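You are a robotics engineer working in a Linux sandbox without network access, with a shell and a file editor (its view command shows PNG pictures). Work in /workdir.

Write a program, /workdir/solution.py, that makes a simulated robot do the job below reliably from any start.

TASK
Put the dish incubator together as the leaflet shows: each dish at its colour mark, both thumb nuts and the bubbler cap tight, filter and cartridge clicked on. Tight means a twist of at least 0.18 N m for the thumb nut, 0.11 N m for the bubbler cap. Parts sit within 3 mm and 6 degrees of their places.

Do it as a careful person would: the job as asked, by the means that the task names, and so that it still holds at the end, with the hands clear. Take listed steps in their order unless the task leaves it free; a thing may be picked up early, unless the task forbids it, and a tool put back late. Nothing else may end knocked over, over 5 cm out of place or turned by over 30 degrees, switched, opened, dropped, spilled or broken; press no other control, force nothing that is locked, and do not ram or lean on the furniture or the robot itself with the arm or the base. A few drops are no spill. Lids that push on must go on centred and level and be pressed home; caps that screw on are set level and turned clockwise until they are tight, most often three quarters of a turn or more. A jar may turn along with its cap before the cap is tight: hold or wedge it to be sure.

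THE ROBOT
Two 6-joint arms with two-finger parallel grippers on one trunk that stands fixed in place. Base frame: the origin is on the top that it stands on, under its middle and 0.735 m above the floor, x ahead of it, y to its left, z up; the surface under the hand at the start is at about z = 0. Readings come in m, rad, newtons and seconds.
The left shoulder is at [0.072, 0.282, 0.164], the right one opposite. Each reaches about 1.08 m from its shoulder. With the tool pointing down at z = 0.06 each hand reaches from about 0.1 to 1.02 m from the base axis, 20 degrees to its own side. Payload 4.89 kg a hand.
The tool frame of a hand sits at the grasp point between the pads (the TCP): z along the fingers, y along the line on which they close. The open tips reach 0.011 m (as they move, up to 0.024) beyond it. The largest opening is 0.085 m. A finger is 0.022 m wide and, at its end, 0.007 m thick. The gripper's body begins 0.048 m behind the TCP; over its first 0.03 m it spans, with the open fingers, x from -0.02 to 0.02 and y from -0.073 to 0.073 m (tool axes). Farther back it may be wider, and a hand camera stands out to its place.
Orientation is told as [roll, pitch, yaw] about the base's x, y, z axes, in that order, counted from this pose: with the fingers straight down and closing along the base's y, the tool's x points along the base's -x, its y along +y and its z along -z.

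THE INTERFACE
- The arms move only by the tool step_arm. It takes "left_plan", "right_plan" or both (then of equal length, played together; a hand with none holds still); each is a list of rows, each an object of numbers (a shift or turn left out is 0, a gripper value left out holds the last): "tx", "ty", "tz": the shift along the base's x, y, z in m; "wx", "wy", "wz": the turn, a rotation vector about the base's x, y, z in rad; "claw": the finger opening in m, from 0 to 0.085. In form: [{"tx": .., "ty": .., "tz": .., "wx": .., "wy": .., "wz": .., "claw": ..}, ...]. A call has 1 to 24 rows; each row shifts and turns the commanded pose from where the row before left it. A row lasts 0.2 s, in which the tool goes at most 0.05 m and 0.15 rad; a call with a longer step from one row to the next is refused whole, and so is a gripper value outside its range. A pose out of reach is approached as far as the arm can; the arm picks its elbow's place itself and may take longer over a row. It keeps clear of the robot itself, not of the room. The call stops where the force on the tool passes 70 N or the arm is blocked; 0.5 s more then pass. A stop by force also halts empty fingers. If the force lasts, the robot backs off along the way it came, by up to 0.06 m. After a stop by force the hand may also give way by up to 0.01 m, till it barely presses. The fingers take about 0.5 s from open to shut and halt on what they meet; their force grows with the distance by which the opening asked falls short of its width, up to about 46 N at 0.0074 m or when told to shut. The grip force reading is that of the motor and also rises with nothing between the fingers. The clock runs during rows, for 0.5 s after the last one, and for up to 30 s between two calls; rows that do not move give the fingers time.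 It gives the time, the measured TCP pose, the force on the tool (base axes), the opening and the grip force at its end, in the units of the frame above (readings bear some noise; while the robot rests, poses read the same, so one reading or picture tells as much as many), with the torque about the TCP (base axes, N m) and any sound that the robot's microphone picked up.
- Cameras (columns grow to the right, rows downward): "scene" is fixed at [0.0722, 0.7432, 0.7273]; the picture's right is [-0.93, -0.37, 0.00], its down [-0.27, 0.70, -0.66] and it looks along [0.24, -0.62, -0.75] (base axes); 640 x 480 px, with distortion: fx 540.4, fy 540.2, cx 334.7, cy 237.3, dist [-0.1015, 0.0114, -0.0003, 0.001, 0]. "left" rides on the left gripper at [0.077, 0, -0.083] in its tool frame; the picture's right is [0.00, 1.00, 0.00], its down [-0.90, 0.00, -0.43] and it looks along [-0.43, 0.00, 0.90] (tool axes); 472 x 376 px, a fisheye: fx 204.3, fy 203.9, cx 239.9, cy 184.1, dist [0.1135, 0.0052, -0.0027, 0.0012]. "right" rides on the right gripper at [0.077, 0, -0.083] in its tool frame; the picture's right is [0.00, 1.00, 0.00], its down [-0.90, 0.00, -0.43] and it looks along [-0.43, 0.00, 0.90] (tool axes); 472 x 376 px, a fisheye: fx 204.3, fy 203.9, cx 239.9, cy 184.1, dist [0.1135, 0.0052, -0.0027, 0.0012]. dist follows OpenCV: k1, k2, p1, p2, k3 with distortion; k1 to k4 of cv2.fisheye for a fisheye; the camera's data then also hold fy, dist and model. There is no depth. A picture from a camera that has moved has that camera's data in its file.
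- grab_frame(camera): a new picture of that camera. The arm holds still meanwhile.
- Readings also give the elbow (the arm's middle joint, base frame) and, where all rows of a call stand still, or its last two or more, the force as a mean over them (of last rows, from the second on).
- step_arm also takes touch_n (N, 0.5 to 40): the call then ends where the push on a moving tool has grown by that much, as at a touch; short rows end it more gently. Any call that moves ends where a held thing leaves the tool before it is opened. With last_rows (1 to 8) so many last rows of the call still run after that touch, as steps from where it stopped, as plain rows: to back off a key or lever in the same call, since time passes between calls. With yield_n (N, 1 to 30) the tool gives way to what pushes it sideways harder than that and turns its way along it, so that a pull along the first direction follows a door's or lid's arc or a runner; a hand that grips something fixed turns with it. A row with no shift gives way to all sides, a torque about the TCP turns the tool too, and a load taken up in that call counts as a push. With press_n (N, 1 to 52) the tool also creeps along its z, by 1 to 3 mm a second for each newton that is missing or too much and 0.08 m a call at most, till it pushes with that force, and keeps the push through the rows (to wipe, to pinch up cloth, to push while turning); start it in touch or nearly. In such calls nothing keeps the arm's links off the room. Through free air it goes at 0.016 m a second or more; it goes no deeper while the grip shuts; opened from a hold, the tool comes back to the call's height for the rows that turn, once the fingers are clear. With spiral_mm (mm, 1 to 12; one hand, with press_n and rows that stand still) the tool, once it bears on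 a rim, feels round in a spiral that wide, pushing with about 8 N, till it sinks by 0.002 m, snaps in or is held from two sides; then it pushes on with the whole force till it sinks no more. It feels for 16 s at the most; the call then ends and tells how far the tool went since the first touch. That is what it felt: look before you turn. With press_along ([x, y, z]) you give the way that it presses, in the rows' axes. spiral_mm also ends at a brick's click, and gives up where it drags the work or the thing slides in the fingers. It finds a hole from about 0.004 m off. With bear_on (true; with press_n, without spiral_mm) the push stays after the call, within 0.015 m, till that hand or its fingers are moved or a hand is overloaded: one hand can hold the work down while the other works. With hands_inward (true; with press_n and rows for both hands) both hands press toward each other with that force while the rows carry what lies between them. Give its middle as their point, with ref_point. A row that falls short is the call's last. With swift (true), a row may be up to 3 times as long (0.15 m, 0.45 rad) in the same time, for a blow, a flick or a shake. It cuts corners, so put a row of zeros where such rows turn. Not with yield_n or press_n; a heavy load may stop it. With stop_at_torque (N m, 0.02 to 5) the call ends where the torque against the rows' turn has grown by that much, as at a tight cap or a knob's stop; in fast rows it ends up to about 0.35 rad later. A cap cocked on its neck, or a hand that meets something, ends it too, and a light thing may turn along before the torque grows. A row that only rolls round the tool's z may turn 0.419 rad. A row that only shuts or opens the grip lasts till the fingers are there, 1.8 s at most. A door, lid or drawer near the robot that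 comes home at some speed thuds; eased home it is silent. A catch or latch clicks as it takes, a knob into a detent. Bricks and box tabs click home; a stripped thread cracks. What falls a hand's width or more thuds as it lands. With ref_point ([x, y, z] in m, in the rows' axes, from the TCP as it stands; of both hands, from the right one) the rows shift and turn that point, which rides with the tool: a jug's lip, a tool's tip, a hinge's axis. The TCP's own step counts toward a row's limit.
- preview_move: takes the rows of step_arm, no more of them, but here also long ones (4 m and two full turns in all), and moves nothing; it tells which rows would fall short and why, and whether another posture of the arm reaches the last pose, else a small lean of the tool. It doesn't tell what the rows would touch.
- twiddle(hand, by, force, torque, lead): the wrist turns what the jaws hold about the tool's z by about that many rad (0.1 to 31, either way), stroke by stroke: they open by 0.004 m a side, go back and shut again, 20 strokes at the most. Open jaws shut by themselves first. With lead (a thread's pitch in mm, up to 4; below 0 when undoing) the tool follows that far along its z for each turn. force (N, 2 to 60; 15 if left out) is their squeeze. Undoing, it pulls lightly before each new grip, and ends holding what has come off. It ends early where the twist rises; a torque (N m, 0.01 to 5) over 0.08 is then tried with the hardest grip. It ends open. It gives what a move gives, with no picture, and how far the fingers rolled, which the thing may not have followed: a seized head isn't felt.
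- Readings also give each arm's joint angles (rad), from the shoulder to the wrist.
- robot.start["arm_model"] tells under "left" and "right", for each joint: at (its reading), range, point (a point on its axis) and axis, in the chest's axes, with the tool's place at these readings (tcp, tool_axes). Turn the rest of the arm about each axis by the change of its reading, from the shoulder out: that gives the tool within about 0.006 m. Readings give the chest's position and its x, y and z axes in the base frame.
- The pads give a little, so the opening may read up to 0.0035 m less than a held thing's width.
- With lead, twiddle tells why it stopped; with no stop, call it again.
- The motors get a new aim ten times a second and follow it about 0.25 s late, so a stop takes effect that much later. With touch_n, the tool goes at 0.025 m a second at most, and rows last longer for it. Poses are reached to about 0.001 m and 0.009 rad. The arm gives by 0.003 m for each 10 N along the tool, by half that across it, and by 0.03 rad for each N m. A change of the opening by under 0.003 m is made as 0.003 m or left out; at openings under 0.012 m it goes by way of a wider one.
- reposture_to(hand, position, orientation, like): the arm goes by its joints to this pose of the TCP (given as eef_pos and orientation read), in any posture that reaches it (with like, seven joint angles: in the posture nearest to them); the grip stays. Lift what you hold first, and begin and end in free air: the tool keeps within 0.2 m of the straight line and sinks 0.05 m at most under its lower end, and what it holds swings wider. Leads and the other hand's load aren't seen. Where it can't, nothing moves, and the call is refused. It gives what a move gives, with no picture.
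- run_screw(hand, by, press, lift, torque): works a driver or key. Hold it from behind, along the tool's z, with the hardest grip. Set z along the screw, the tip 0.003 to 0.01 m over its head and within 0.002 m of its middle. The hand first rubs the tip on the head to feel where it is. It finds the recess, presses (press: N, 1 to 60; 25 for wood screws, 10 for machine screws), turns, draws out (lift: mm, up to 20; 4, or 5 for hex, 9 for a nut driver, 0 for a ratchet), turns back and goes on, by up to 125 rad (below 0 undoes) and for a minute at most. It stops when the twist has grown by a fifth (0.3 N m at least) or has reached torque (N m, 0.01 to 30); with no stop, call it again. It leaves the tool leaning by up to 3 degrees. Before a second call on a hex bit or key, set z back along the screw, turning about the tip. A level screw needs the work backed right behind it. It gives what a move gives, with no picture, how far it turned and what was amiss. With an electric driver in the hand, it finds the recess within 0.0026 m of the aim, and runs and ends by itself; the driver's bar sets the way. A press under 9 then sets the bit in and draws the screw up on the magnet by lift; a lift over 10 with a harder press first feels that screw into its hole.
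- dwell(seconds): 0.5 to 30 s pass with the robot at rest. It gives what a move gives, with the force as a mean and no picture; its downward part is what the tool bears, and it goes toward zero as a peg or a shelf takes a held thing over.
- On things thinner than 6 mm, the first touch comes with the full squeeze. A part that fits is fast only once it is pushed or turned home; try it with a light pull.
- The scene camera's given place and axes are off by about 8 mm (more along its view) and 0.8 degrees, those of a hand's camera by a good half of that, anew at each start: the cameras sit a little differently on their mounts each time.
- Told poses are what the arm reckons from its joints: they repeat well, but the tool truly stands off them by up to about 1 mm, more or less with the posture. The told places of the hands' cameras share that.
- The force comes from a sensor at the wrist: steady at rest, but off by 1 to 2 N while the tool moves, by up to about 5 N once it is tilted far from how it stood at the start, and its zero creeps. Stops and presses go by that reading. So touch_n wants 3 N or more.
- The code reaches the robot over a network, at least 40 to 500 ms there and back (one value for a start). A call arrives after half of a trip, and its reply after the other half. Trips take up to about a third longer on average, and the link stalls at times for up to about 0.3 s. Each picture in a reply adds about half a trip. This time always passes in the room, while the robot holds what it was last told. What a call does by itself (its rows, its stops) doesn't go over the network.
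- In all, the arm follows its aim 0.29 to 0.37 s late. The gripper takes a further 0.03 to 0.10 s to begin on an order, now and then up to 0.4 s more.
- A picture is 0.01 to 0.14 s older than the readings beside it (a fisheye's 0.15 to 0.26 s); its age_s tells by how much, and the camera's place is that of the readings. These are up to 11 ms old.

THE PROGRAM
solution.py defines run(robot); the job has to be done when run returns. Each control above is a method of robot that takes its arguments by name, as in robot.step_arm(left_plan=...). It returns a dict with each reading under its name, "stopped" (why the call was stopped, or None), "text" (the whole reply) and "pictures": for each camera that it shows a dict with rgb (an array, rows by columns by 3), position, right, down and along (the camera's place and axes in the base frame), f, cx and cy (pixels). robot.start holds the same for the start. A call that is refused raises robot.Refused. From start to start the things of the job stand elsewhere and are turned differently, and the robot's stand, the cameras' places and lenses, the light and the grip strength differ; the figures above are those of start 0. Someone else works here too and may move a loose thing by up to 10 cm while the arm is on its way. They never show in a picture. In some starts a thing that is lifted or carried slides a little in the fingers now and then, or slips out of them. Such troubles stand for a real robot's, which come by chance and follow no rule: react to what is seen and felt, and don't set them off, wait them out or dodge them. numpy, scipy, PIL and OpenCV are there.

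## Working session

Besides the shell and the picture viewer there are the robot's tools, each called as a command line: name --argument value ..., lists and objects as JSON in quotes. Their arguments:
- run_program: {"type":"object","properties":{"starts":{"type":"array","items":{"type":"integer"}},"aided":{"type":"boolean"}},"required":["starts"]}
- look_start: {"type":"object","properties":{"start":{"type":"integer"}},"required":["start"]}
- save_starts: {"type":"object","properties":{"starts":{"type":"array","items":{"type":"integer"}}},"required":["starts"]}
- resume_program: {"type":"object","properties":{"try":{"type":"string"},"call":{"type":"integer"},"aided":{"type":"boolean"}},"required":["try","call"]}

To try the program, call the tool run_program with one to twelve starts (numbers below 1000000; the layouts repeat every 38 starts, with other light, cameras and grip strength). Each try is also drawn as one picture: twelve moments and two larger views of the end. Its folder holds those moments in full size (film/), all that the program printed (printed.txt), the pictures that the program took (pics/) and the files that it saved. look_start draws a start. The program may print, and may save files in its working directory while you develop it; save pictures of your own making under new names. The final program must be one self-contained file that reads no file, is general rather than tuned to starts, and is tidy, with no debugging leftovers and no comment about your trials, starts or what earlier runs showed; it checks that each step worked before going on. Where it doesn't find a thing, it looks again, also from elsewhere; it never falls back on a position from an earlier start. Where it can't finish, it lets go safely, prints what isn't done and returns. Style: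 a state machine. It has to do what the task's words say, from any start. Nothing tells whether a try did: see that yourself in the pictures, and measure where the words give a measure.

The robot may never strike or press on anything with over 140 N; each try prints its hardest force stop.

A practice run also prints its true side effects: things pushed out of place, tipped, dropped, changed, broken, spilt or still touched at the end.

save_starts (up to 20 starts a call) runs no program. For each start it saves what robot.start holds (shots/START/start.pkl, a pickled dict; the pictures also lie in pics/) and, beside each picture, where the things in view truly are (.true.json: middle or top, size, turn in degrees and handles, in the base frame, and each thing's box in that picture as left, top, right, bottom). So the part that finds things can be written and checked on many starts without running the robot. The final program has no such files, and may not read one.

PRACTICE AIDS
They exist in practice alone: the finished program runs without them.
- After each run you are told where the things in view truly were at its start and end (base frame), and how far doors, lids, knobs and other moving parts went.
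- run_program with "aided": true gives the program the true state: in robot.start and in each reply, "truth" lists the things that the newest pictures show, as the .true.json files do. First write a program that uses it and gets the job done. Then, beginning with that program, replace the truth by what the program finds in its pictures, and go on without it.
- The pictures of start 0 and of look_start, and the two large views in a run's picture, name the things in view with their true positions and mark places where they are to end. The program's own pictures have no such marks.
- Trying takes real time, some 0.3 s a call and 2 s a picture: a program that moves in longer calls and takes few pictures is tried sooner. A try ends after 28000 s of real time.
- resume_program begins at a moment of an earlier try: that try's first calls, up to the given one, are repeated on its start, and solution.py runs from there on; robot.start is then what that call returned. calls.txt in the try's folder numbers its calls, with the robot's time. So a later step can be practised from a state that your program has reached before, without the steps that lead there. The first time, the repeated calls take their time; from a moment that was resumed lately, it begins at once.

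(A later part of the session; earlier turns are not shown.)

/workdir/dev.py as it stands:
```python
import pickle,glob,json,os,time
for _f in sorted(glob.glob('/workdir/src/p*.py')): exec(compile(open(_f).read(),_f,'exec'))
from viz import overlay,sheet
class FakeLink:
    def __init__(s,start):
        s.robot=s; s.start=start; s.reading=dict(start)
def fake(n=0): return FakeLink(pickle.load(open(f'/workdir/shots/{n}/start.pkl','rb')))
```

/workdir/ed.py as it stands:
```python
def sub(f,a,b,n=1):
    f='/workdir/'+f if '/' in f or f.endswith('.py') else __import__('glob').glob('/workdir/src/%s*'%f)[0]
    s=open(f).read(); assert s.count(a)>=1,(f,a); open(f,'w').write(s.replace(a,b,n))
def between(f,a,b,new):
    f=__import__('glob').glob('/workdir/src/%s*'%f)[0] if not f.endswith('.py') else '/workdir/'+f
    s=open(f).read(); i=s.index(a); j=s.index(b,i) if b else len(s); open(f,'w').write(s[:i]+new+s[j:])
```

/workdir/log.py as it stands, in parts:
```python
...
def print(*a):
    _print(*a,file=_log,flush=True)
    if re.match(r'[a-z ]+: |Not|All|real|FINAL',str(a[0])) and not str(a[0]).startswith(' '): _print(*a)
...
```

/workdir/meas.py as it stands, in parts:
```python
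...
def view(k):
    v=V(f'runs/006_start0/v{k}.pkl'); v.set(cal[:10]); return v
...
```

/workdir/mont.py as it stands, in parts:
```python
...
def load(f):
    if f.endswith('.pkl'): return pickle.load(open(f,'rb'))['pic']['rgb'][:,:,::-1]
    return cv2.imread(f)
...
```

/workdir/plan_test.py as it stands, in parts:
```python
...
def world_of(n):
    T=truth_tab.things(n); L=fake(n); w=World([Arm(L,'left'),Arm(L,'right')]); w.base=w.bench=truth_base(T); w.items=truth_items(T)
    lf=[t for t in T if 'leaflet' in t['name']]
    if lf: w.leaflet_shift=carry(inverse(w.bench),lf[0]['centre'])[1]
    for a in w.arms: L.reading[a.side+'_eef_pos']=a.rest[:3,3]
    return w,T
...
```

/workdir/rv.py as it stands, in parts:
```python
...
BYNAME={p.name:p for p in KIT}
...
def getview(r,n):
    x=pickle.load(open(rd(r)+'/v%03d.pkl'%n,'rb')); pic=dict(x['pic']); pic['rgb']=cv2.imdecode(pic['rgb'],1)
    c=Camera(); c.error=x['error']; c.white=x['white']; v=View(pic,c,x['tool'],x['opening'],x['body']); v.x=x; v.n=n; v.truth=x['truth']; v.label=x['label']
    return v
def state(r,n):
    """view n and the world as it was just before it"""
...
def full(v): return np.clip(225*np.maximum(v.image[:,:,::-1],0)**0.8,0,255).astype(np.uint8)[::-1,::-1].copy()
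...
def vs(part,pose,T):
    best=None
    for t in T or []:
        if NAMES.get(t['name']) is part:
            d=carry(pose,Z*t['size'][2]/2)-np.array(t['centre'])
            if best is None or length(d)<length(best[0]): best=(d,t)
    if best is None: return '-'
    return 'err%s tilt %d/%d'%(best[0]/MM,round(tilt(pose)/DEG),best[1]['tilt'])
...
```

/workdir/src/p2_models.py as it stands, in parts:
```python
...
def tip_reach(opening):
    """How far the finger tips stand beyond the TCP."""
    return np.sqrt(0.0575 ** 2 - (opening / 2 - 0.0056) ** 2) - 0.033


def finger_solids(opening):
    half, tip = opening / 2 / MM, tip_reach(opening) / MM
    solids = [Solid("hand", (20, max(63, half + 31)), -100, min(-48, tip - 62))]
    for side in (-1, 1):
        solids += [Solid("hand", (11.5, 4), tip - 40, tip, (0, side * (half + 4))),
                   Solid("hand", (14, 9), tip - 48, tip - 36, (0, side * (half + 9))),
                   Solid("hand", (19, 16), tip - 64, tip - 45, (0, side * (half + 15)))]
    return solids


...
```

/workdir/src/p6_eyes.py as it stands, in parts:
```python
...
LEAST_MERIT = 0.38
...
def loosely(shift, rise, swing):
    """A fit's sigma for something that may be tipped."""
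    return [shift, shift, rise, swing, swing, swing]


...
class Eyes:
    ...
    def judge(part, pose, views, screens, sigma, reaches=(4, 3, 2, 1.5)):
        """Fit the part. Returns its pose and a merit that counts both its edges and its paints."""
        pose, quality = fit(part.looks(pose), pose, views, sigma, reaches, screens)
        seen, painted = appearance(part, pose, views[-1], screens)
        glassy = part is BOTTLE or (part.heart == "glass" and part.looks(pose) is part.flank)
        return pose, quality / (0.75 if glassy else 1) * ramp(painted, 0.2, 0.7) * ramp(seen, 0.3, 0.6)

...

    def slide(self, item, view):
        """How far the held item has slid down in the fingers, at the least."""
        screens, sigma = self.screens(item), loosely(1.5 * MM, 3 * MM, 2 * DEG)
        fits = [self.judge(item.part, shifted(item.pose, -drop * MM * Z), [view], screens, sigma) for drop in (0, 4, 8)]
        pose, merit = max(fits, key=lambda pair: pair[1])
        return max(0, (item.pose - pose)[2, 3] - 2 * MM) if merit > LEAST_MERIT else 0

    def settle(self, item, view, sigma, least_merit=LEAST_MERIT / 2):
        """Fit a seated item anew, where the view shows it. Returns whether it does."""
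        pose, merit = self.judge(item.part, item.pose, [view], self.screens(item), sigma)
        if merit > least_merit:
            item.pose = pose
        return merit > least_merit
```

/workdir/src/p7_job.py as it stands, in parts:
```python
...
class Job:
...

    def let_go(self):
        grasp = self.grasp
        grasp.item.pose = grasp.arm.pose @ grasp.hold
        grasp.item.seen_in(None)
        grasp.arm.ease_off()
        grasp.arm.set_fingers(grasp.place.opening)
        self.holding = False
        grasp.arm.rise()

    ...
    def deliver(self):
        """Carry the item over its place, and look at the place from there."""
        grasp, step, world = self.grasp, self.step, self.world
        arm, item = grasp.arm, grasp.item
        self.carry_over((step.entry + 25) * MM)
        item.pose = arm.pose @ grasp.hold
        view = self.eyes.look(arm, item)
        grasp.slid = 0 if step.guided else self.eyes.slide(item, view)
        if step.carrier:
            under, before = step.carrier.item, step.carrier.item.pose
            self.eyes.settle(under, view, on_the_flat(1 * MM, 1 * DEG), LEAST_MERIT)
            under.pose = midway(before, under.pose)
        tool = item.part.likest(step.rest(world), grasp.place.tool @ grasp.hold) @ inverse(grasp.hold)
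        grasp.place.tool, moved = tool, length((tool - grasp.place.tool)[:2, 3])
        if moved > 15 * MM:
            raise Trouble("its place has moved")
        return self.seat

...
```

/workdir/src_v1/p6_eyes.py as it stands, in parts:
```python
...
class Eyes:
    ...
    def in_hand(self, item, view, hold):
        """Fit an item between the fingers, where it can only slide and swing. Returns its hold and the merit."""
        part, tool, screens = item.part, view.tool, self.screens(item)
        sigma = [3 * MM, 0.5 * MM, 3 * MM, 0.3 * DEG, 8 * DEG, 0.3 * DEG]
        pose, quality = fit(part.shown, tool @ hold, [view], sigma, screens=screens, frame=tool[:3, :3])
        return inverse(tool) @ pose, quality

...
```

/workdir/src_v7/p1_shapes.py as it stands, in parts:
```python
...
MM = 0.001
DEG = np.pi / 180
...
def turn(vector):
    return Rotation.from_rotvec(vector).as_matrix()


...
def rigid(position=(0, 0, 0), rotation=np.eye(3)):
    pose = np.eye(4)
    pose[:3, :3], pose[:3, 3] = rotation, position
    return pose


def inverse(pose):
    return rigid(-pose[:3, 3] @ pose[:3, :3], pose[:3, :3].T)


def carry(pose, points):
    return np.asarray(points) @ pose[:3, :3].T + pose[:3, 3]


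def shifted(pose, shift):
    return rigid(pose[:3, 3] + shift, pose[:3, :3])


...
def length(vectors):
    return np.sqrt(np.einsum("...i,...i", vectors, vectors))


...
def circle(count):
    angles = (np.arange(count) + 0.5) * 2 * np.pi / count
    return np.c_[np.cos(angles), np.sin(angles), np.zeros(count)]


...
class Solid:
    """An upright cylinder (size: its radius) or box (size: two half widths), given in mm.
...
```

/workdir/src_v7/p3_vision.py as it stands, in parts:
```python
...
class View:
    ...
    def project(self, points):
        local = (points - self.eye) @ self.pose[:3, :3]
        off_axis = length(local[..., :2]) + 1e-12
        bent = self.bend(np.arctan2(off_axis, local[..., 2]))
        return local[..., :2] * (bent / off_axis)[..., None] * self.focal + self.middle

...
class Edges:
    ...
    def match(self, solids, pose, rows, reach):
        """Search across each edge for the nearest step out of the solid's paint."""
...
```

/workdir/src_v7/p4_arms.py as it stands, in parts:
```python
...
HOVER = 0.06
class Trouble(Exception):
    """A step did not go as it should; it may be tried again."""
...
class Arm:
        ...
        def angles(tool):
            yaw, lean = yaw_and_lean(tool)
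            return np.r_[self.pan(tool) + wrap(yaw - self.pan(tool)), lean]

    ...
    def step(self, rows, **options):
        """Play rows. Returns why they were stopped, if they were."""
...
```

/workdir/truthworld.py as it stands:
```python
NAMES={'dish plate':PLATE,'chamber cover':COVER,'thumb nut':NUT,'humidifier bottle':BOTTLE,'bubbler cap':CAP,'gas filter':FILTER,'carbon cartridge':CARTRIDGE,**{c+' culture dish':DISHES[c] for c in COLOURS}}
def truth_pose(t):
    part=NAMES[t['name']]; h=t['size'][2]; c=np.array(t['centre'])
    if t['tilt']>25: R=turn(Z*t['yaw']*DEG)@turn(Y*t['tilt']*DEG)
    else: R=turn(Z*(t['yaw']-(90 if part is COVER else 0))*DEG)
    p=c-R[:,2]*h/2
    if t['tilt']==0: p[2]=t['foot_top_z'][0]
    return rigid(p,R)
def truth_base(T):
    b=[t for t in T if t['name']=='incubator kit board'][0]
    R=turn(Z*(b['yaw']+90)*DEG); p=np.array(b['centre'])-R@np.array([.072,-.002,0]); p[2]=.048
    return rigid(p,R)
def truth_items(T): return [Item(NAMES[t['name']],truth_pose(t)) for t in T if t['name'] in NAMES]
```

```bash
cd /workdir && cat > t74.py <<'E'
import pickle,collections,numpy as np
R=pickle.load(open('t73.pkl','rb')); S=collections.defaultdict(list)
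for (r,n,name,t,err),o in R:
    up=max([m for m,a in o if a<8],default=0); m,a=max([(m,a) for m,a in o if a>=12],default=(0,0))
    if t>5: print('TRUE',r,n,name,t,'up %.2f tilted %.2f at %.0f'%(up,m,a))
    else:
        S[name].append((up,m-up))
        if m-up>0.05: print('   false',r,n,name,t,err,'up %.2f tilted %.2f at %.0f'%(up,m,a))
np.set_printoptions(precision=2,suppress=True)
for k,v in S.items(): v=np.array(v); print(k,len(v),'up',np.percentile(v[:,0],[0,2,10,50]),'gain',np.percentile(v[:,1],[50,90,98,100]))
E
python3 t74.py | tail -70
```

```text
   false 029_start108 48 thumb nut 0 [0.8 0.6 0.5] up 0.31 tilted 0.41 at 15
   false 029_start118 46 thumb nut 1 [-0.   0.1 -0.9] up 0.34 tilted 0.40 at 14
   false 029_start118 62 cartridge 0 [-0.   1.2  0.3] up 0.50 tilted 0.69 at 13
   false 029_start122 46 thumb nut 1 [ 0.1  0.3 -0.3] up 0.32 tilted 0.38 at 15
   false 029_start122 65 cartridge 0 [ 0.1 -0.6  0.2] up 0.52 tilted 0.74 at 13
   false 029_start127 66 cartridge 0 [-0.  -0.9  0.8] up 0.44 tilted 0.80 at 13
   false 029_start131 50 thumb nut 1 [-0.4  0.   0.2] up 0.40 tilted 0.49 at 30
   false 029_start133 64 cartridge 1 [-0.4  1.2 -0.4] up 0.46 tilted 0.58 at 29
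   false 030_start140 38 cover 0 [-0.2  0.9  0.5] up 0.50 tilted 0.57 at 17
   false 030_start145 38 cover 0 [-0.3 -0.2  1.1] up 0.54 tilted 0.61 at 12
   false 030_start147 46 thumb nut 1 [ 1.5 -0.5  0.1] up 0.27 tilted 0.40 at 47
   false 030_start147 62 cartridge 0 [ 0.1 -0.8  0.4] up 0.39 tilted 0.47 at 16
TRUE 030_start148 12 dish plate 28 up -0.01 tilted 0.74 at 31
   false 030_start148 49 thumb nut 0 [-0.3 -0.5  0.4] up 0.35 tilted 0.42 at 30
   false 030_start150 65 cartridge 1 [0.3 0.  0.1] up 0.51 tilted 0.56 at 28
   false 032_start108 48 cover 1 [-0.3 -0.4 -0.3] up 0.50 tilted 0.56 at 30
   false 032_start116 46 thumb nut 1 [0.1 0.2 0.4] up 0.32 tilted 0.38 at 46
   false 032_start120 67 cartridge 2 [-0.8  1.6  3.1] up 0.44 tilted 0.58 at 14
   false 032_start122 77 cartridge 1 [0.3 0.2 0.4] up 0.48 tilted 0.79 at 13
   false 032_start124 48 thumb nut 1 [ 0.7  0.7 -1.2] up 0.28 tilted 0.36 at 15
   false 032_start129 46 thumb nut 2 [-0.1  0.5 -1.1] up 0.28 tilted 0.35 at 15
   false 032_start129 63 bottle 0 [-0.1 -0.  -0.1] up 0.54 tilted 0.62 at 16
   false 032_start130 46 thumb nut 1 [-0.2 -0.4  0.1] up 0.31 tilted 0.39 at 30
   false 032_start151 46 thumb nut 0 [-0.1  0.  -2.9] up 0.28 tilted 0.37 at 15
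   false 032_start151 62 cartridge 1 [ 0.  -0.3  0.3] up 0.52 tilted 0.79 at 13
TRUE 033_start143 51 thumb nut 10 up 0.74 tilted 0.60 at 28
   false 033_start143 55 thumb nut 1 [0.7 0.6 0.4] up 0.35 tilted 0.41 at 15
TRUE 033_start143 65 bubbler cap 6 up 0.49 tilted 0.38 at 30
   false 034_start155 57 thumb nut 1 [ 0.4  0.6 -0.7] up 0.33 tilted 0.40 at 46
   false 034_start156 65 cartridge 0 [-0.4  1.3 -0.6] up 0.46 tilted 0.64 at 13
   false 034_start161 38 cover 0 [-0.2  0.3  0.1] up 0.45 tilted 0.54 at 46
   false 034_start164 46 thumb nut 0 [-0.7 -1.  -1.2] up 0.32 tilted 0.39 at 49
   false 034_start165 69 cartridge 0 [-0.3 -0.7 -0.5] up 0.43 tilted 0.70 at 15
   false 034_start180 64 cartridge 0 [-0.2 -0.9  0.2] up 0.48 tilted 0.81 at 13
TRUE 034_start186 12 dish plate 23 up -0.02 tilted 0.11 at 18
   false 038_start154 51 thumb nut 1 [-0.2 -0.   0.5] up 0.32 tilted 0.38 at 45
   false 038_start158 46 thumb nut 0 [ 0.2  0.  -4.2] up 0.42 tilted 0.54 at 15
   false 038_start158 62 cartridge 1 [-0.2  1.2 -0. ] up 0.55 tilted 0.84 at 13
   false 038_start160 71 cartridge 1 [-0.1 -0.1  0.1] up 0.28 tilted 0.57 at 14
   false 038_start163 58 bottle 0 [-0.1  0.   1. ] up 0.55 tilted 0.61 at 13
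   false 038_start168 38 cover 0 [ 0.5  0.4 -1. ] up 0.46 tilted 0.60 at 44
   false 038_start169 67 bubbler cap 1 [ 0.5 -0.6  0.2] up 0.33 tilted 0.39 at 29
   false 038_start171 66 cartridge 1 [-0.2  0.   0.9] up 0.54 tilted 0.59 at 28
TRUE 038_start224 17 dish plate 30 up -0.00 tilted -0.00 at 17
   false 043_start172 68 cartridge 1 [ 0.9 -0.1  0.8] up 0.37 tilted 0.71 at 12
   false 043_start173 39 cover 1 [-1.1  0.3  0.8] up 0.48 tilted 0.55 at 14
   false 043_start173 50 thumb nut 1 [ 0.6  1.  -0.9] up 0.28 tilted 0.33 at 30
   false 043_start177 47 thumb nut 1 [-0.2  0.3 -0.1] up 0.31 tilted 0.41 at 30
   false 043_start177 63 cartridge 1 [-0.4  0.9 -0.7] up 0.44 tilted 0.70 at 13
   false 043_start189 63 cartridge 0 [-0.3 -0.2  0.6] up 0.59 tilted 0.77 at 13
   false 046_start184 41 cover 0 [ 0.6 -1.8 -0.6] up 0.51 tilted 0.58 at 48
TRUE 046_start190 71 cartridge 33 up -0.02 tilted 0.44 at 35
   false 046_start193 41 cover 1 [ 0.1 -0.1  7.2] up 0.56 tilted 0.62 at 13
   false 046_start194 63 cartridge 0 [-0.3  0.   0.4] up 0.47 tilted 0.83 at 13
   false 046_start195 46 thumb nut 0 [ 0.3  0.5 -0.5] up 0.28 tilted 0.37 at 48
   false 046_start195 64 cartridge 1 [ 0.5  0.2 -0. ] up 0.40 tilted 0.70 at 13
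   false 046_start196 65 cartridge 0 [-0.6  0.4  0.8] up 0.33 tilted 0.67 at 13
   false 046_start197 38 cover 0 [-0.6  0.   0.3] up 0.52 tilted 0.63 at 18
   false 046_start198 64 cartridge 1 [-0.   0.1 -0. ] up 0.31 tilted 0.63 at 14
dish plate 219 up [0.37 0.44 0.53 0.65] gain [-0.6  -0.48 -0.34 -0.27]
blue dish 105 up [0.6  0.64 0.68 0.74] gain [-0.25 -0.18 -0.05  0.01]
red dish 102 up [0.64 0.67 0.71 0.75] gain [-0.3  -0.23 -0.2  -0.15]
green dish 103 up [0.63 0.64 0.67 0.71] gain [-0.26 -0.21 -0.17 -0.09]
yellow dish 101 up [0.64 0.67 0.68 0.76] gain [-0.4  -0.31 -0.08  0.03]
cover 100 up [0.45 0.46 0.5  0.56] gain [-0.02  0.06  0.09  0.14]
thumb nut 199 up [0.14 0.26 0.3  0.61] gain [-0.05  0.06  0.11  0.16]
bottle 99 up [0.19 0.25 0.34 0.47] gain [-0.12 -0.03  0.06  0.1 ]
bubbler cap 98 up [0.21 0.29 0.36 0.47] gain [-0.12 -0.04  0.02  0.06]
gas filter 98 up [0.47 0.48 0.51 0.55] gain [-0.15 -0.09 -0.07 -0.06]
cartridge 95 up [0.23 0.3  0.42 0.54] gain [-0.14  0.29  0.34  0.36]
```

```bash
cd /workdir && python3 t74.py | grep TRUE; for r in 030_start148 034_start186 038_start224; do grep -B3 -A14 -E "^deliver.*tilt 0/(28|23|30) " runs/$r/log.txt | grep -v preview | cut -c1-150; echo; done
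```

```text
TRUE 027_start104 47 thumb nut 10 up 0.60 tilted 0.50 at 15
TRUE 027_start76 35 cover 20 up 0.53 tilted 0.58 at 18
TRUE 028_start104 42 thumb nut 10 up 0.62 tilted 0.63 at 27
TRUE 028_start83 53 thumb nut 105 up 0.42 tilted 0.56 at 31
TRUE 030_start148 12 dish plate 28 up -0.01 tilted 0.74 at 31
TRUE 033_start143 51 thumb nut 10 up 0.74 tilted 0.60 at 28
TRUE 033_start143 65 bubbler cap 6 up 0.49 tilted 0.38 at 30
TRUE 034_start186 12 dish plate 23 up -0.02 tilted 0.11 at 18
TRUE 038_start224 17 dish plate 30 up -0.00 tilted -0.00 at 17
TRUE 046_start190 71 cartridge 33 up -0.02 tilted 0.44 at 35
plan     dish plate  c37 v11 t87 r240 cpu0.8 right lean 30/30 gap 7.0/2.6 aside False
approach dish plate  c42 v11 t101 r258 cpu0.4 err[ 0.7  0.3 -0.5] tilt 0/0 yaw 0
grip     dish plate  c45 v12 t108 r272 cpu0.0 w 56.0
deliver  dish plate  c47 v12 t111 r286 cpu0.2 hold err[0.3 0.3 0.5] tilt 0/28 yaw 0 base[-0.  -0.3]
     feel True [0.5 0.4 1.3] F [-2.6  0.3  0.7]
seat     dish plate  c52 v13 t123 r326 cpu0.0 
     settle dish plate m 0.55 d[-0.6 -0.3 -0. ] a0.1 err[ 0.2 -1.1 -0.5] tilt 0/0 yaw -1 base[ 0.2 -0.6]
check    dish plate  c56 v13 t133 r342 cpu0.5 
inspect  dish plate  c60 v14 t143 r359 cpu0.4 
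plan     dish plate  c61 v15 t143 r360 cpu0.3 left lean 0/0 gap 8.0/8.1 aside False
approach dish plate  c64 v15 t149 r370 cpu0.4 err[-0.4  0.  -0.5] tilt 0/0 yaw 1
grip     dish plate  c67 v16 t157 r385 cpu0.0 w 56.0
deliver  dish plate  c69 v16 t161 r401 cpu0.4 hold err[-1.3 -0.5 -0.7] tilt 0/0 yaw 1 base[0.1 0.3]
     feel True [-0.1 -0.5 -0.3] F [ 0.6  0.4 -0.3]
seat     dish plate  c74 v17 t174 r431 cpu0.0 
     settle dish plate m 0.50 d[ 0.8  0.5 -0. ] a0.7 err[ 0.1  0.4 -0.5] tilt 0/0 yaw 1 base[-0.   0.2]
check    dish plate  c75 v17 t174 r433 cpu0.1 
inspect  blue dish   c80 v18 t185 r455 cpu3.5 

plan     dish plate  c37 v11 t87 r255 cpu0.4 right lean 30/30 gap 7.0/2.6 aside False
approach dish plate  c41 v11 t97 r271 cpu0.3 err[ 0.5  0.3 -0.5] tilt 0/0 yaw 0
grip     dish plate  c44 v12 t104 r283 cpu0.0 w 56.0
deliver  dish plate  c46 v12 t107 r300 cpu5.7 hold err[-1.4 -0.1  5.6] tilt 0/23 yaw 0 base[0.9 0.1]
     feel True [-0.1  0.4  4.9] F [-0.8  0.   2.3]
     feel True [1.  1.1 8.4] F [-0.8  0.   0.1]
     feel True [-0.1  1.3  8.7] F [-0.5  0.6 -0.5]
     feel True [-0.6  1.3  8.9] F [-0.4  0.4 -0.9]
     feel True [-1.  -0.4  5. ] F [-0.4  0.   2.1]
     feel True [ 0.2 -1.   5.3] F [ 0.   0.8 -0.9]
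     feel True [ 1.2 -0.3  8.8] F [-0.5  0.8  0. ]
     feel True [-0.5  0.8  5.7] F [-0.5  0.5 -0.5]
     feel True [ 0.  -0.3  5. ] F [-0.6  0.8  0.9]
     feel True [3.  1.3 9.3] F [-0.3  0.5 -0.6]
     feel True [ 1.5  3.  10.1] F [-1.2  0.3  2.2]
     feel True [-2.1  2.8 10.4] F [-0.4  0.4 -0.5]
     feel True [-2.4 -0.   7.5] F [0.3 1.  1.6]
     feel True [-2.2 -1.9  7.6] F [-0.1  0.7  0.9]

approach dish plate  c65 v16 t166 r442 cpu5.0 err[ 1.3  0.7 -0.5] tilt 0/0 yaw 0
grip     dish plate  c68 v17 t177 r461 cpu0.0 w 56.1
     . step_arm ['the left upper arm leant on something, up to 10 N'] z 230.3
deliver  dish plate  c71 v17 t186 r491 cpu3.6 hold err[4.5 0.1 4.2] tilt 0/30 yaw 1 base[ 0.8 -0.4]
     feel True [1.1 0.1 6.2] F [ 0.8  1.2 -2.5]
     feel True [1.6 1.3 5.1] F [ 0.  -0.7  0.6]
     feel True [0.2 1.6 8.3] F [ 2.   0.  -0.7]
     feel True [-1.2  1.1  9. ] F [ 0.7  0.4 -2. ]
     feel True [-0.4 -0.4  7.5] F [ 0.1  0.6 -1. ]
     feel True [ 0.1 -1.   7.5] F [ 0.4  0.5 -1.3]
     feel True [ 1.1 -0.4  5.2] F [ 0.3  0.5 -1.5]
     feel True [0.8 0.7 6.6] F [0.9 0.3 0.9]
     feel True [0.7 0.5 6.9] F [ 0.5  0.6 -1.8]
     feel True [2.3 1.2 5.1] F [ 0.5  0.8 -0.7]
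     feel True [0.6 2.9 9.6] F [ 0.6 -0.4  0.3]
     feel True [-1.4  2.7  9.7] F [0.1 1.  0.7]
     feel True [-2.2  0.1  7.5] F [1.4 0.5 0.6]
     feel True [-1.9 -2.2  9.6] F [ 1.1  0.5 -1.1]
```

```bash
cd /workdir && python3 - <<'E'
import re,glob,collections,numpy as np
np.set_printoptions(precision=1,suppress=True)
S=collections.defaultdict(list)
for f in sorted(glob.glob('runs/0[3-4]*/log.txt')):
    h=None
    for l in open(f):
        m=re.match(r'\s+feel True \[(.*?)\]',l)
        if m and h is None: h=float(m.group(1).split()[2])
        m=re.match(r'seat\s+(.+?)\s+c\d+',l)
        if m:
            if h is not None: S[m.group(1)].append((h,f[5:17]))
            h=None
for k,v in S.items(): v.sort(); print(k,len(v),v[:3],np.percentile([a for a,_ in v],[5,50,95]))
E
grep -n "leant on\|upper arm\|forearm" runs/0[34]*/log.txt | grep -v preview | cut -c1-170
```

```text
dish plate 145 [(-0.6, '032_start125'), (-0.6, '038_start163'), (-0.6, '043_start173')] [-0.4  0.8  6.1]
blue dish 71 [(-1.1, '032_start129'), (-1.1, '038_start170'), (-0.9, '046_start194')] [-0.8  0.3  1.4]
red dish 70 [(-1.5, '030_start137'), (-1.0, '032_start108'), (-1.0, '038_start170')] [-0.8  0.4  1.3]
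green dish 70 [(-1.0, '032_start124'), (-0.9, '030_start134'), (-0.9, '038_start167')] [-0.8  0.2  2.2]
yellow dish 70 [(-1.0, '038_start154'), (-0.9, '032_start151'), (-0.9, '043_start188')] [-0.8  0.2  1.1]
cover 70 [(-0.8, '034_start179'), (-0.6, '038_start159'), (-0.6, '046_start196')] [-0.5  0.5  7. ]
thumb nut 140 [(-4.5, '038_start158'), (-3.3, '032_start151'), (-2.4, '032_start83/')] [-1.   0.3  9.9]
bottle 70 [(-1.4, '032_start108'), (-1.1, '046_start184'), (-0.7, '043_start176')] [-0.5  0.6 16.5]
bubbler cap 69 [(-1.3, '034_start179'), (-0.8, '043_start175'), (-0.8, '043_start183')] [-0.3  3.5  4.6]
gas filter 70 [(-1.0, '030_start147'), (-1.0, '032_start124'), (-0.8, '043_start183')] [-0.7  1.2  8.8]
cartridge 70 [(-3.3, '046_start190'), (1.6, '038_start163'), (1.8, '038_start170')] [2.  3.6 5.7]
runs/038_start224/log.txt:17:     . step_arm ['the left upper arm leant on something, up to 10 N'] z 230.3
```

```bash
cd /workdir && RAW=1 python3 rv.py 046_start181 10 11 13 15 17 23; sed -n 76,110p runs/046_start181/log.txt | grep -v preview | cut -c1-150
```

```text
plan     dish plate  c186 v23 t304 r710 cpu1.9 left lean 15/15 gap 1.0/9.7 aside False
approach dish plate  c192 v23 t318 r738 cpu4.4 err[ 0.  -0.2 -0.5] tilt 0/0 yaw 0
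grip     dish plate  c195 v24 t328 r764 cpu0.0 w 56.0
deliver  dish plate  c199 v24 t335 r791 cpu0.5 hold err[-0.2 -0.   1. ] tilt 0/0 yaw -1 base[-0.7  0.2]
     feel True [ 0.3 -0.4  1.2] F [-1.1 -0.1 -1.7]
seat     dish plate  c204 v25 t346 r814 cpu0.0 
     settle dish plate m 0.56 d[ 0.2 -0.5 -0. ] a0.2 err[-0.4 -0.6 -0.5] tilt 0/0 yaw -0 base[-0.8 -0. ]
check    dish plate  c205 v25 t346 r817 cpu1.7 
inspect  dish plate  c209 v26 t353 r836 cpu5.1 
```

View /workdir/view/a.png

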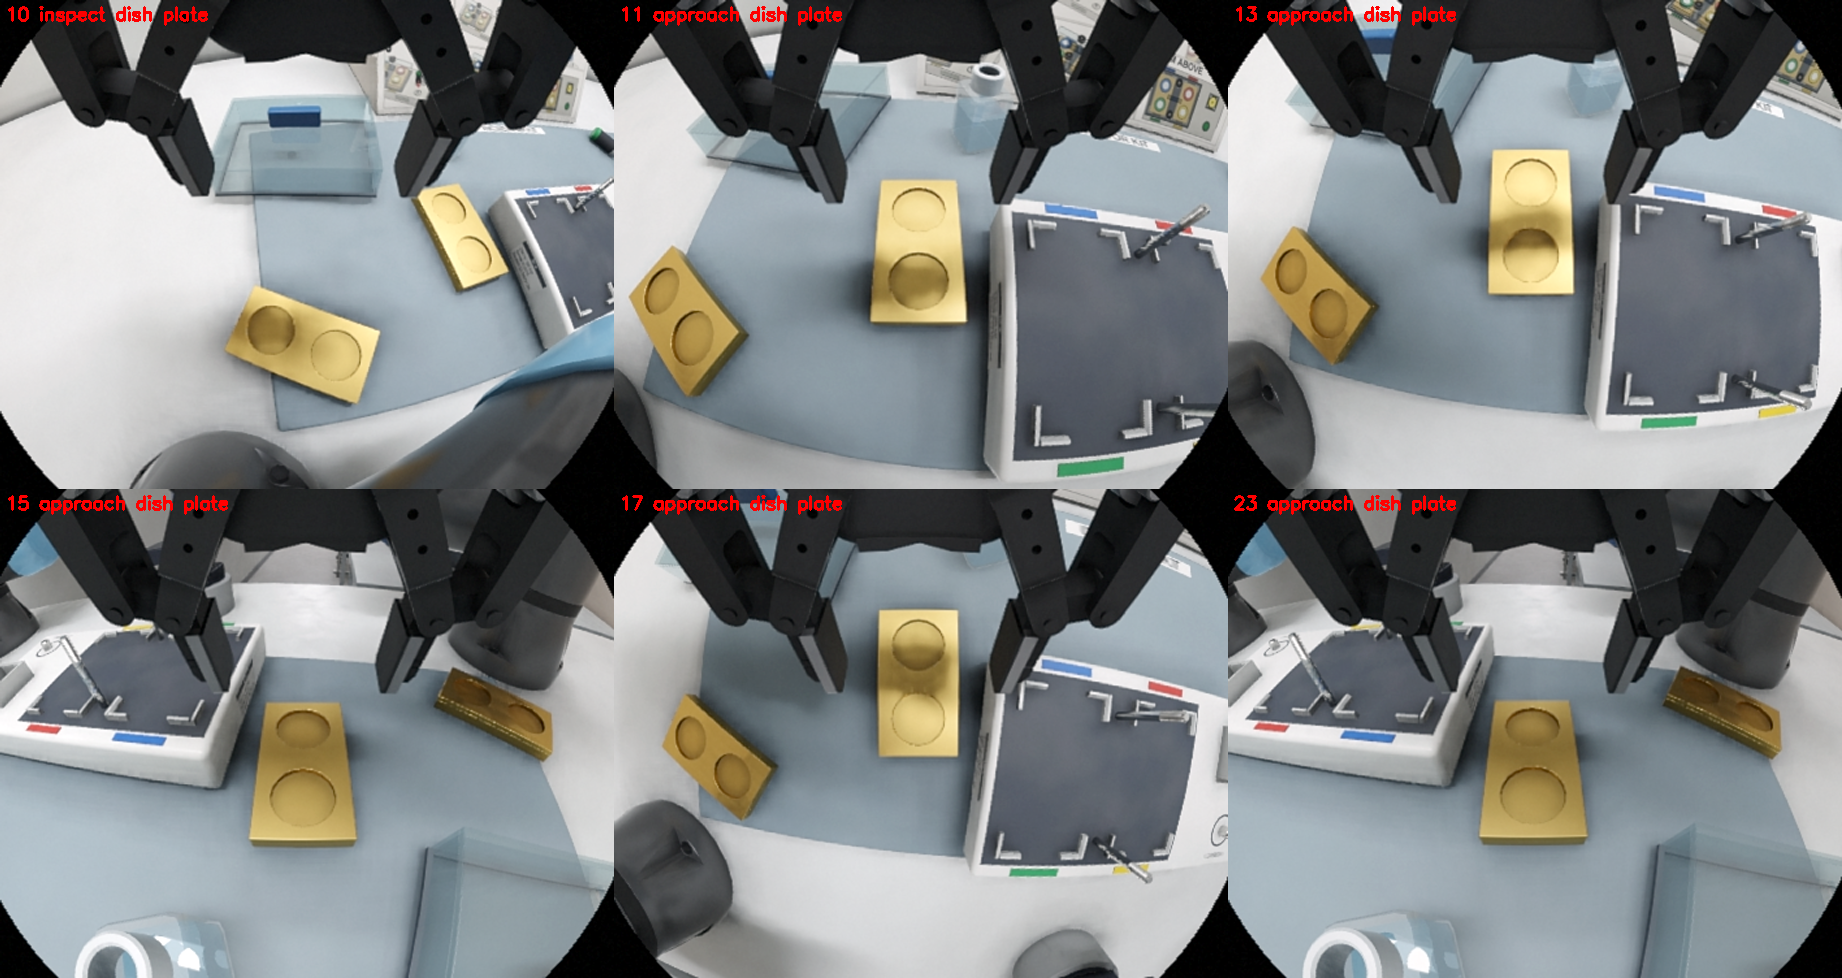

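```bash
cd /workdir && cat > t75.py <<'E'
from rv import *
r='046_start181'
for n,h in [(11,11.3),(13,7.3),(15,23.2),(17,23.2),(19,23.2),(21,5.2),(23,0)]:
    v,w,e=state(r,n); v2=getview(r,n+1)
    T=[t for t in v.truth if 'base' in t['name']]
    if n==11: print(T)
    B=v2.x['base']
    tool=shifted(v.tool,(-HOVER+h*MM)*Z); op=v.x['opening']
    edge=carry(B,np.c_[np.linspace(-76,76,153),np.full(153,138),np.zeros(153)]*MM)
    L=carry(inverse(tool),edge); 
    s=''
    for lim in (11,15,19):
        k=np.abs(L[:,0])<lim*MM; i=np.abs(L[k,1]).argmin(); s+=' | out %.1f up %.1f..%.1f'%((abs(L[k][i,1])-op/2)/MM,*np.sort((tip_reach(op)-L[k][[0,-1],2])/MM))
    print(n,'open %.1f'%(op/MM),s,T and (carry(B,(0,-.002,0))-T[0]['centre'])[:2]/MM)
E
python3 t75.py
```

```text
[{'name': 'incubator base', 'centre': [0.218, -0.007, 0.055], 'size': [0.28, 0.152, 0.094], 'yaw': -89.0, 'tilt': 0, 'foot_top_z': [0.008, 0.102]}]
11 open 69.3  | out 13.3 up 20.9..21.0 | out 12.9 up 20.9..21.0 | out 12.5 up 20.8..21.0 [-1. -0.]
13 open 69.3  | out 12.4 up 20.7..26.4 | out 12.0 up 19.4..27.5 | out 11.6 up 18.4..27.7 [-1.  -0.2]
15 open 69.3  | out 12.6 up 2.8..8.4 | out 12.2 up 1.8..9.4 | out 11.8 up 0.8..10.4 [-1.1  0.5]
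17 open 69.3  | out 12.3 up -0.9..11.6 | out 11.8 up -3.4..13.6 | out 11.4 up -5.4..16.1 [-1.  -0.3]
19 open 69.3  | out 11.9 up -1.5..10.5 | out 11.4 up -4.0..13.0 | out 10.9 up -6.5..15.5 [-1.3  0.5]
21 open 69.3  | out 13.1 up 22.1..27.7 | out 12.7 up 21.1..28.7 | out 12.2 up 19.8..28.9 [-1.1 -0.3]
23 open 69.3  | out 12.2 up 28.3..33.8 | out 11.8 up 27.0..34.8 | out 11.4 up 25.9..34.8 [-1.   0.5]
```

```bash
cd /workdir && cat > t76.py <<'E'
from rv import *
v=getview('046_start181',13); op=v.x['opening']; tip=tip_reach(op); S=5
im=cv2.resize(np.clip(255*np.maximum(v.image[:,:,::-1],0)**0.45,0,255).astype(np.uint8),None,fx=S,fy=S,interpolation=cv2.INTER_CUBIC)
for x,c in((11,(0,0,255)),(-11,(0,255,0))):
  for s in (-1,1):
    for out in (0,7,10,13,16):
      for up in range(0,50,5):
        p=v.project(carry(v.tool,(x*MM,s*(op/2+out*MM),tip-up*MM))); cv2.circle(im,tuple(int(a) for a in (p+.5)*S),2,c,-1)
im=im[::-1,::-1][S*30:S*190,S*110:S*360]; cv2.imwrite('view/a.png',im)
E
python3 t76.py
```

```text
(no output)
```

View /workdir/view/a.png

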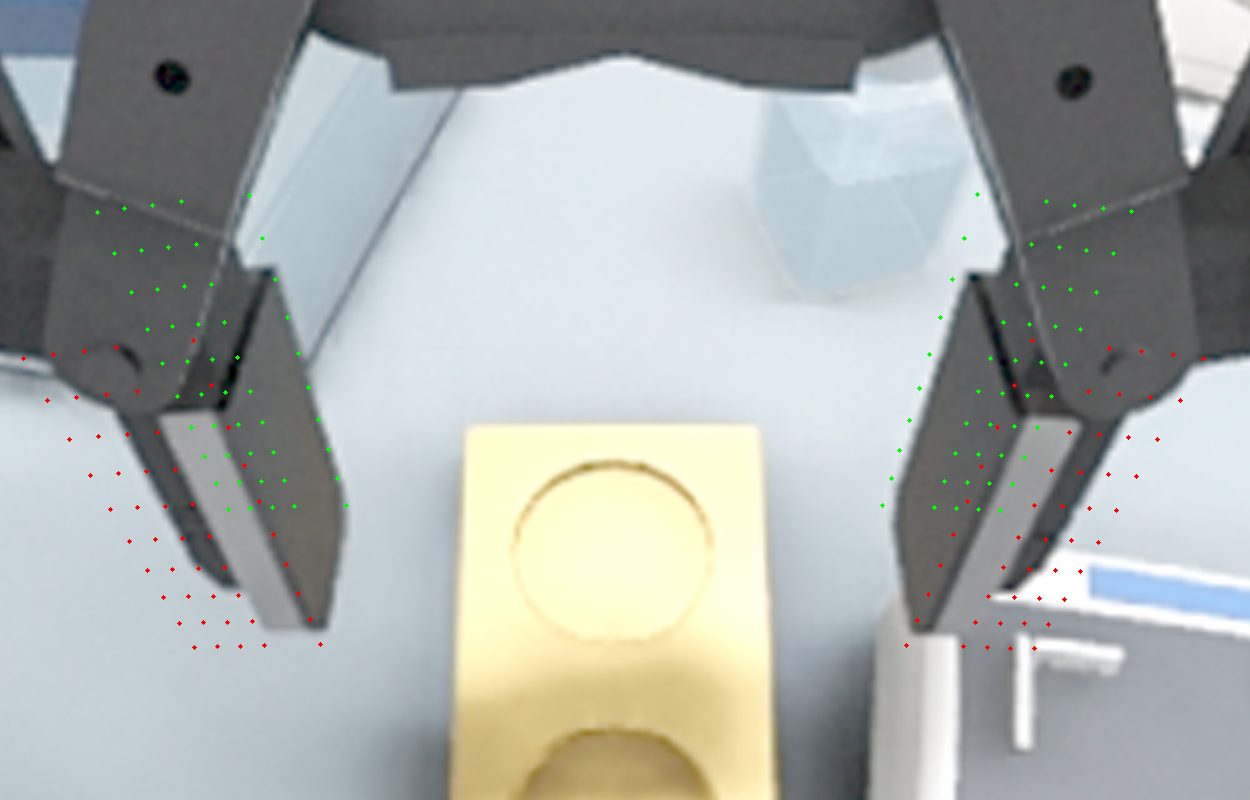

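```bash
cd /workdir && rm -rf src_v8 && cp -r src src_v8 && cat plan_test.py && head -5 pt_b.txt && cat dev.py | head -30 && (time timeout 550 python3 plan_test.py > pt_c.txt) 2>&1 | tail -3
```

```text
from dev import *
import sys,truth_tab
exec(open('/workdir/truthworld.py').read())
np.set_printoptions(precision=3,suppress=True,linewidth=200)
def world_of(n):
    T=truth_tab.things(n); L=fake(n); w=World([Arm(L,'left'),Arm(L,'right')]); w.base=w.bench=truth_base(T); w.items=truth_items(T)
    lf=[t for t in T if 'leaflet' in t['name']]
    if lf: w.leaflet_shift=carry(inverse(w.bench),lf[0]['centre'])[1]
    for a in w.arms: L.reading[a.side+'_eef_pos']=a.rest[:3,3]
    return w,T
def ok(w,g):
    a=g.arm; th=any(w.routes(a,a.rest,g.pick.tool,g.pick.opening))
    return bool(th and any(w.routes(a,g.pick.tool,g.place.tool,g.handle.width,g)))
def plan(w,items,goal):
    g=next((g for g in w.ways(items,goal,w.arms) if ok(w,g)),None)
    if not g: return g,'X'
    if g.item not in items: return None,'c'
    return g,('e' if isinstance(g.handle,Ends) else 'd' if g.aside else '.' if min(g.pick.gap,g.place.gap)>ROOMY else 't')
if __name__=='__main__':
  for n in map(int,sys.argv[1:]):
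    w,T=world_of(n); steps=leaflet_steps(dict(zip(('blue','red','green','yellow'),MARK_PLACES))); out=''; t0=time.time()
    for s in steps:
        its=w.loose(s.part); goal=s.rest(w)
        if not its: out+=' ?'; it=Item(s.part,goal); w.items.append(it)
        elif tilt(its[0].pose)>25*DEG and len(its)==1:
            it=its[0]; p0=it.pose; h=max(x.centre[2]+x.half[2] for x in s.part.solids); c=carry(p0,Z*h/2); out+=' '+s.part.name.split()[-1][:4]+':'
            for k in range(8):
                it.pose=rigid(c,turn(k*45*DEG*Z))@shifted(p0,-c)
                if w.gaps(carry(it.pose,s.part.skin),w.obstacles(it)[:1]+w.obstacles(it)[2:]).min()<-3*MM: out+='_'; continue
                out+=plan(w,[it],goal)[1]
        else:
            g,c=plan(w,sorted(its,key=lambda i:tilt(i.pose)),goal); out+=c if c=='.' else ' %s:%s '%(s.part.name,c); it=g.item if g else its[0]
        s.item=it; it.seated=True; it.pose=s.final(w)
    print(n,out,'%ds'%(time.time()-t0),flush=True)
1 .......... cap:.....d... cart:..XXddXX 13s
3 .......... cap:t........ cart:..d..... 11s
5 .......... cap:....d.d.. cart:.....ddd 13s
7 ........ nut:XXt.XX.X. cap:......... cart:........ 15s
9 ........ nut:..X.X.... cap:_dd._..d. cart:...dddd. 21s
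import pickle,glob,json,os,time
for _f in sorted(glob.glob('/workdir/src/p*.py')): exec(compile(open(_f).read(),_f,'exec'))
from viz import overlay,sheet
class FakeLink:
    def __init__(s,start):
        s.robot=s; s.start=start; s.reading=dict(start)
def fake(n=0): return FakeLink(pickle.load(open(f'/workdir/shots/{n}/start.pkl','rb')))
real	0m0.405s
user	0m0.547s
sys	0m0.020s
```

```bash
cd /workdir && export OMP_NUM_THREADS=1; (python3 plan_test.py $(seq 0 2 37) > pt_a.txt & python3 plan_test.py $(seq 1 2 37) > pt_b.txt; wait); sort -n pt_a.txt pt_b.txt > pt_before.txt; cat pt_before.txt | wc -l
```

```text
30Traceback (most recent call last):
  File "/workdir/plan_test.py", line 21, in <module>
    w,T=world_of(n); steps=leaflet_steps(dict(zip(('blue','red','green','yellow'),MARK_PLACES))); out=''; t0=time.time()
        ~~~~~~~~^^^
  File "/workdir/plan_test.py", line 6, in world_of
    T=truth_tab.things(n); L=fake(n); w=World([Arm(L,'left'),Arm(L,'right')]); w.base=w.bench=truth_base(T); w.items=truth_items(T)
                                                                                              ~~~~~~~~~~^^^
  File "<string>", line 10, in truth_base
IndexError: list index out of range
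Traceback (most recent call last):
  File "/workdir/plan_test.py", line 21, in <module>
    w,T=world_of(n); steps=leaflet_steps(dict(zip(('blue','red','green','yellow'),MARK_PLACES))); out=''; t0=time.time()
        ~~~~~~~~^^^
  File "/workdir/plan_test.py", line 6, in world_of
    T=truth_tab.things(n); L=fake(n); w=World([Arm(L,'left'),Arm(L,'right')]); w.base=w.bench=truth_base(T); w.items=truth_items(T)
                                                                                              ~~~~~~~~~~^^^
  File "<string>", line 10, in truth_base
IndexError: list index out of range
```

```bash
cd /workdir && python3 - <<'E'
from ed import *
sub('p2','''                   Solid("hand", (14, 9), tip - 48''','''                   Solid("hand", (8, 3), tip - 40, tip - 6, (0, side * (half + 10.5))),
                   Solid("hand", (14, 9), tip - 48''')
sub('plan_test.py','''    w,T=world_of(n); steps''','''    try: w,T=world_of(n)
    except IndexError: continue
    steps''')
E
export OMP_NUM_THREADS=1; (python3 plan_test.py $(seq 0 2 37) > pt_a.txt & python3 plan_test.py $(seq 1 2 37) > pt_b.txt; wait); sort -n pt_a.txt pt_b.txt > pt_after.txt; diff <(sed 's/ [0-9]*s$//' pt_before.txt) <(sed 's/ [0-9]*s$//' pt_after.txt) | grep '^[<>]' | sort -k2,2n -s
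```

```text
Still running in the background as job /tmp/bash_jobs.1000/4e0bca5268bd (pid 11884).
```

```bash
cd /workdir && cat /tmp/bash_jobs.1000/4e0bca5268bd/stdout; cat pt_after.txt | cut -c1-110
```

```text
< 1 .......... cap:......... cart:...eddXe
> 1 .......... cap:......... cart:...eddde
< 2 .......... cap:_e____._. cart:..e.....
> 2 .......... cap:_e____._. cart:........
< 4 .......... cap:...d.e... cart:........
> 4 .......... cap:..ed.e... cart:........
< 5 .......... cap:....d.e.. cart:.....eee
> 5 .......... cap:...ed.e.. cart:.....eee
< 6 .......... cap:de.....d. cart:....e...
> 6 .......... cap:de....dd. cart:........
< 8 .......... cap:...edde.. cart:eedee...
> 8 .......... cap:...edde.. cart:eedde...
< 11 ......... bott:dd....dd cap:e.tdde.d. cart:......ee
> 11 ......... bott:dd....dd cap:d.edde.d. cart:......ee
< 14 .......... cap:_ee._.e_. cart:....eee.
> 14 .......... cap:_ee._.e_. cart:....ede.
< 17 .......... cap:....tdde. cart:..e.....
> 17 .......... cap:....edde. cart:..ee....
< 23 .......... cap:....eddd..
> 23 .......... cap:.e..eddd..
< 24 .......... cap:..t.t.... cart:e.....dd
> 24 .......... cap:..t.t.... cart:......dd
< 25 .......... cap:._.e___e. cart:.....ede
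> 25 .......... cap:._.e___e. cart:.....ee.
< 29 .......... cap:__e._.e_. cart:.....ee.
> 29 .......... cap:__e._.e_. cart:.....e..
> 32 ......... bott:dXd..XdX cap:de....e.. cart:........
> 33 .......... cap:.e__e.__. cart:.ede....
> 34 .......... cap:......... cart:.....e..
> 35 ......... bott:.......... cart:...de...
> 36 .......... cap:......... cart:........
> 37 .......... cap:.e.d..... cart:...ed...
0 .......... cap:._______. cart:e......e 24s
1 .......... cap:......... cart:...eddde 22s
2 .......... cap:_e____._. cart:........ 14s
3 .......... cap:t........ cart:..e..... 21s
4 .......... cap:..ed.e... cart:........ 21s
5 .......... cap:...ed.e.. cart:.....eee 29s
6 .......... cap:de....dd. cart:........ 22s
7 ........ nut:XXdXXX.X. cap:......... cart:........ 27s
8 .......... cap:...edde.. cart:eedde... 39s
9 ........ nut:t.XXXX... cap:_de._..e. cart:...edde. 39s
10 .......... cap:......... cart:ee...... 23s
11 ......... bott:dd....dd cap:d.edde.d. cart:......ee 38s
12 .......... cap:......... cart:__et__.e 17s
13 .......... cap:dde...... cart:........ 28s
14 .......... cap:_ee._.e_. cart:....ede. 23s
15 ......... ? cap:et__de__. cart:........ 25s
16 .......... cap:...d.e... cart:........ 17s
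17 .......... cap:....edde. cart:..ee.... 26s
18 .......... cap:.e.d..... cart:..e..... 23s
19 .......... cap:d.....d.. cart:d_e.._.t 23s
20 .......... cap:....d.d.. cart:.....d.. 20s
21 .......... cap:......... cart:........ 18s
22 .......... cap:......... cart:.ee..... 22s
23 .......... cap:.e..eddd.. 21s
24 .......... cap:..t.t.... cart:......dd 24s
25 .......... cap:._.e___e. cart:.....ee. 22s
26 .......... cap:d.....e.. cart:dt._.td_ 21s
27 .......... cap:e__.____. cart:........ 16s
28 .......... cap:dt._.ed_. cart:.t.d.... 21s
29 .......... cap:__e._.e_. cart:.....e.. 21s
32 ......... bott:dXd..XdX cap:de....e.. cart:........ 303s
33 .......... cap:.e__e.__. cart:.ede.... 24s
34 .......... cap:......... cart:.....e.. 17s
35 ......... bott:.......... cart:...de... 21s
36 .......... cap:......... cart:........ 19s
37 .......... cap:.e.d..... cart:...ed... 25s
```

```bash
cd /workdir && python3 - <<'E'
from ed import *
between('p6','    def slide(self, item, view):','    def settle(','''    def in_hand(self, item, view, swings=(0,)):
        """Fit the held item, which may have slid down in the fingers and swung by one of these angles."""
        screens, sigma = self.screens(item), loosely(1.5 * MM, 3 * MM, 2 * DEG)
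        pads = view.tool @ rigid(12 * MM * Z)
        poses = [shifted(pads @ rigid(rotation=turn(swing * Y)) @ inverse(pads) @ item.pose, -drop * MM * Z)
                 for swing in swings for drop in (0, 4, 8)]
        return max((self.judge(item.part, pose, [view], screens, sigma) for pose in poses), key=lambda pair: pair[1])

''')
sub('p7','''        grasp.slid = 0 if step.guided else self.eyes.slide(item, view)
''','''        self.check_hold(view)
''')
sub('p7','''    def let_go(self):''','''    def check_hold(self, view):
        """See how far the held item has slid down, at the least, and that it has not swung round."""
        grasp, item = self.grasp, self.grasp.item
        pose, merit = self.eyes.in_hand(item, view)
        grasp.slid = max(0, (item.pose - pose)[2, 3] - 2 * MM) if merit > LEAST_MERIT and not self.step.guided else 0
        if merit < LEAST_MERIT / 4:
            pose, merit = self.eyes.in_hand(item, view, np.arange(-45, 46, 6) * DEG)
            if merit > LEAST_MERIT:
                grasp.hold = inverse(view.tool) @ pose
                raise Trouble("it has swung round in the fingers")

    def let_go(self):''')
E
cat > t77.py <<'E'
from rv import *
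for r,n,name in [('030_start148',12,'dish plate'),('034_start186',12,'dish plate'),('038_start224',17,'dish plate'),('046_start190',71,'cartridge'),('027_start76',35,'cover')]:
    v,w,e=state(r,n); P=BYNAME[name]; pose=v.tool@v.x['hold']; it=min((i for i in w.items if i.part is P),key=lambda i:length((i.pose-pose)[:3,3])); it.pose=pose
    t=time.time(); m0=e.in_hand(it,v)[1]; p,m=e.in_hand(it,v,np.arange(-45,46,6)*DEG); print(r,'%.2f %.2f'%(m0,m),vs(P,p,v.truth),'%.1fs'%(time.time()-t))
E
python3 t77.py; python3 rv.py 034_start186 12; cp view/a.png view/b.png; python3 rv.py 038_start224 17; python3 -c "
import cv2,numpy as np; cv2.imwrite('view/a.png',np.hstack([cv2.imread('view/b.png'),cv2.imread('view/a.png')]))"
```

```text
030_start148 -0.01 0.77 err[ 2.7  0.5 -5.3] tilt 34/28 1.0s
034_start186 -0.01 0.30 err[1.7 1.  0.6] tilt 23/23 1.0s
038_start224 -0.00 0.82 err[ 2.2 -0.4  1.4] tilt 27/30 1.0s
046_start190 0.08 0.44 err[-2.6 -2.1  0.4] tilt 35/33 1.6s
027_start76 0.52 0.57 err[-0.3 -5.1 -3.1] tilt 27/20 0.7s
```

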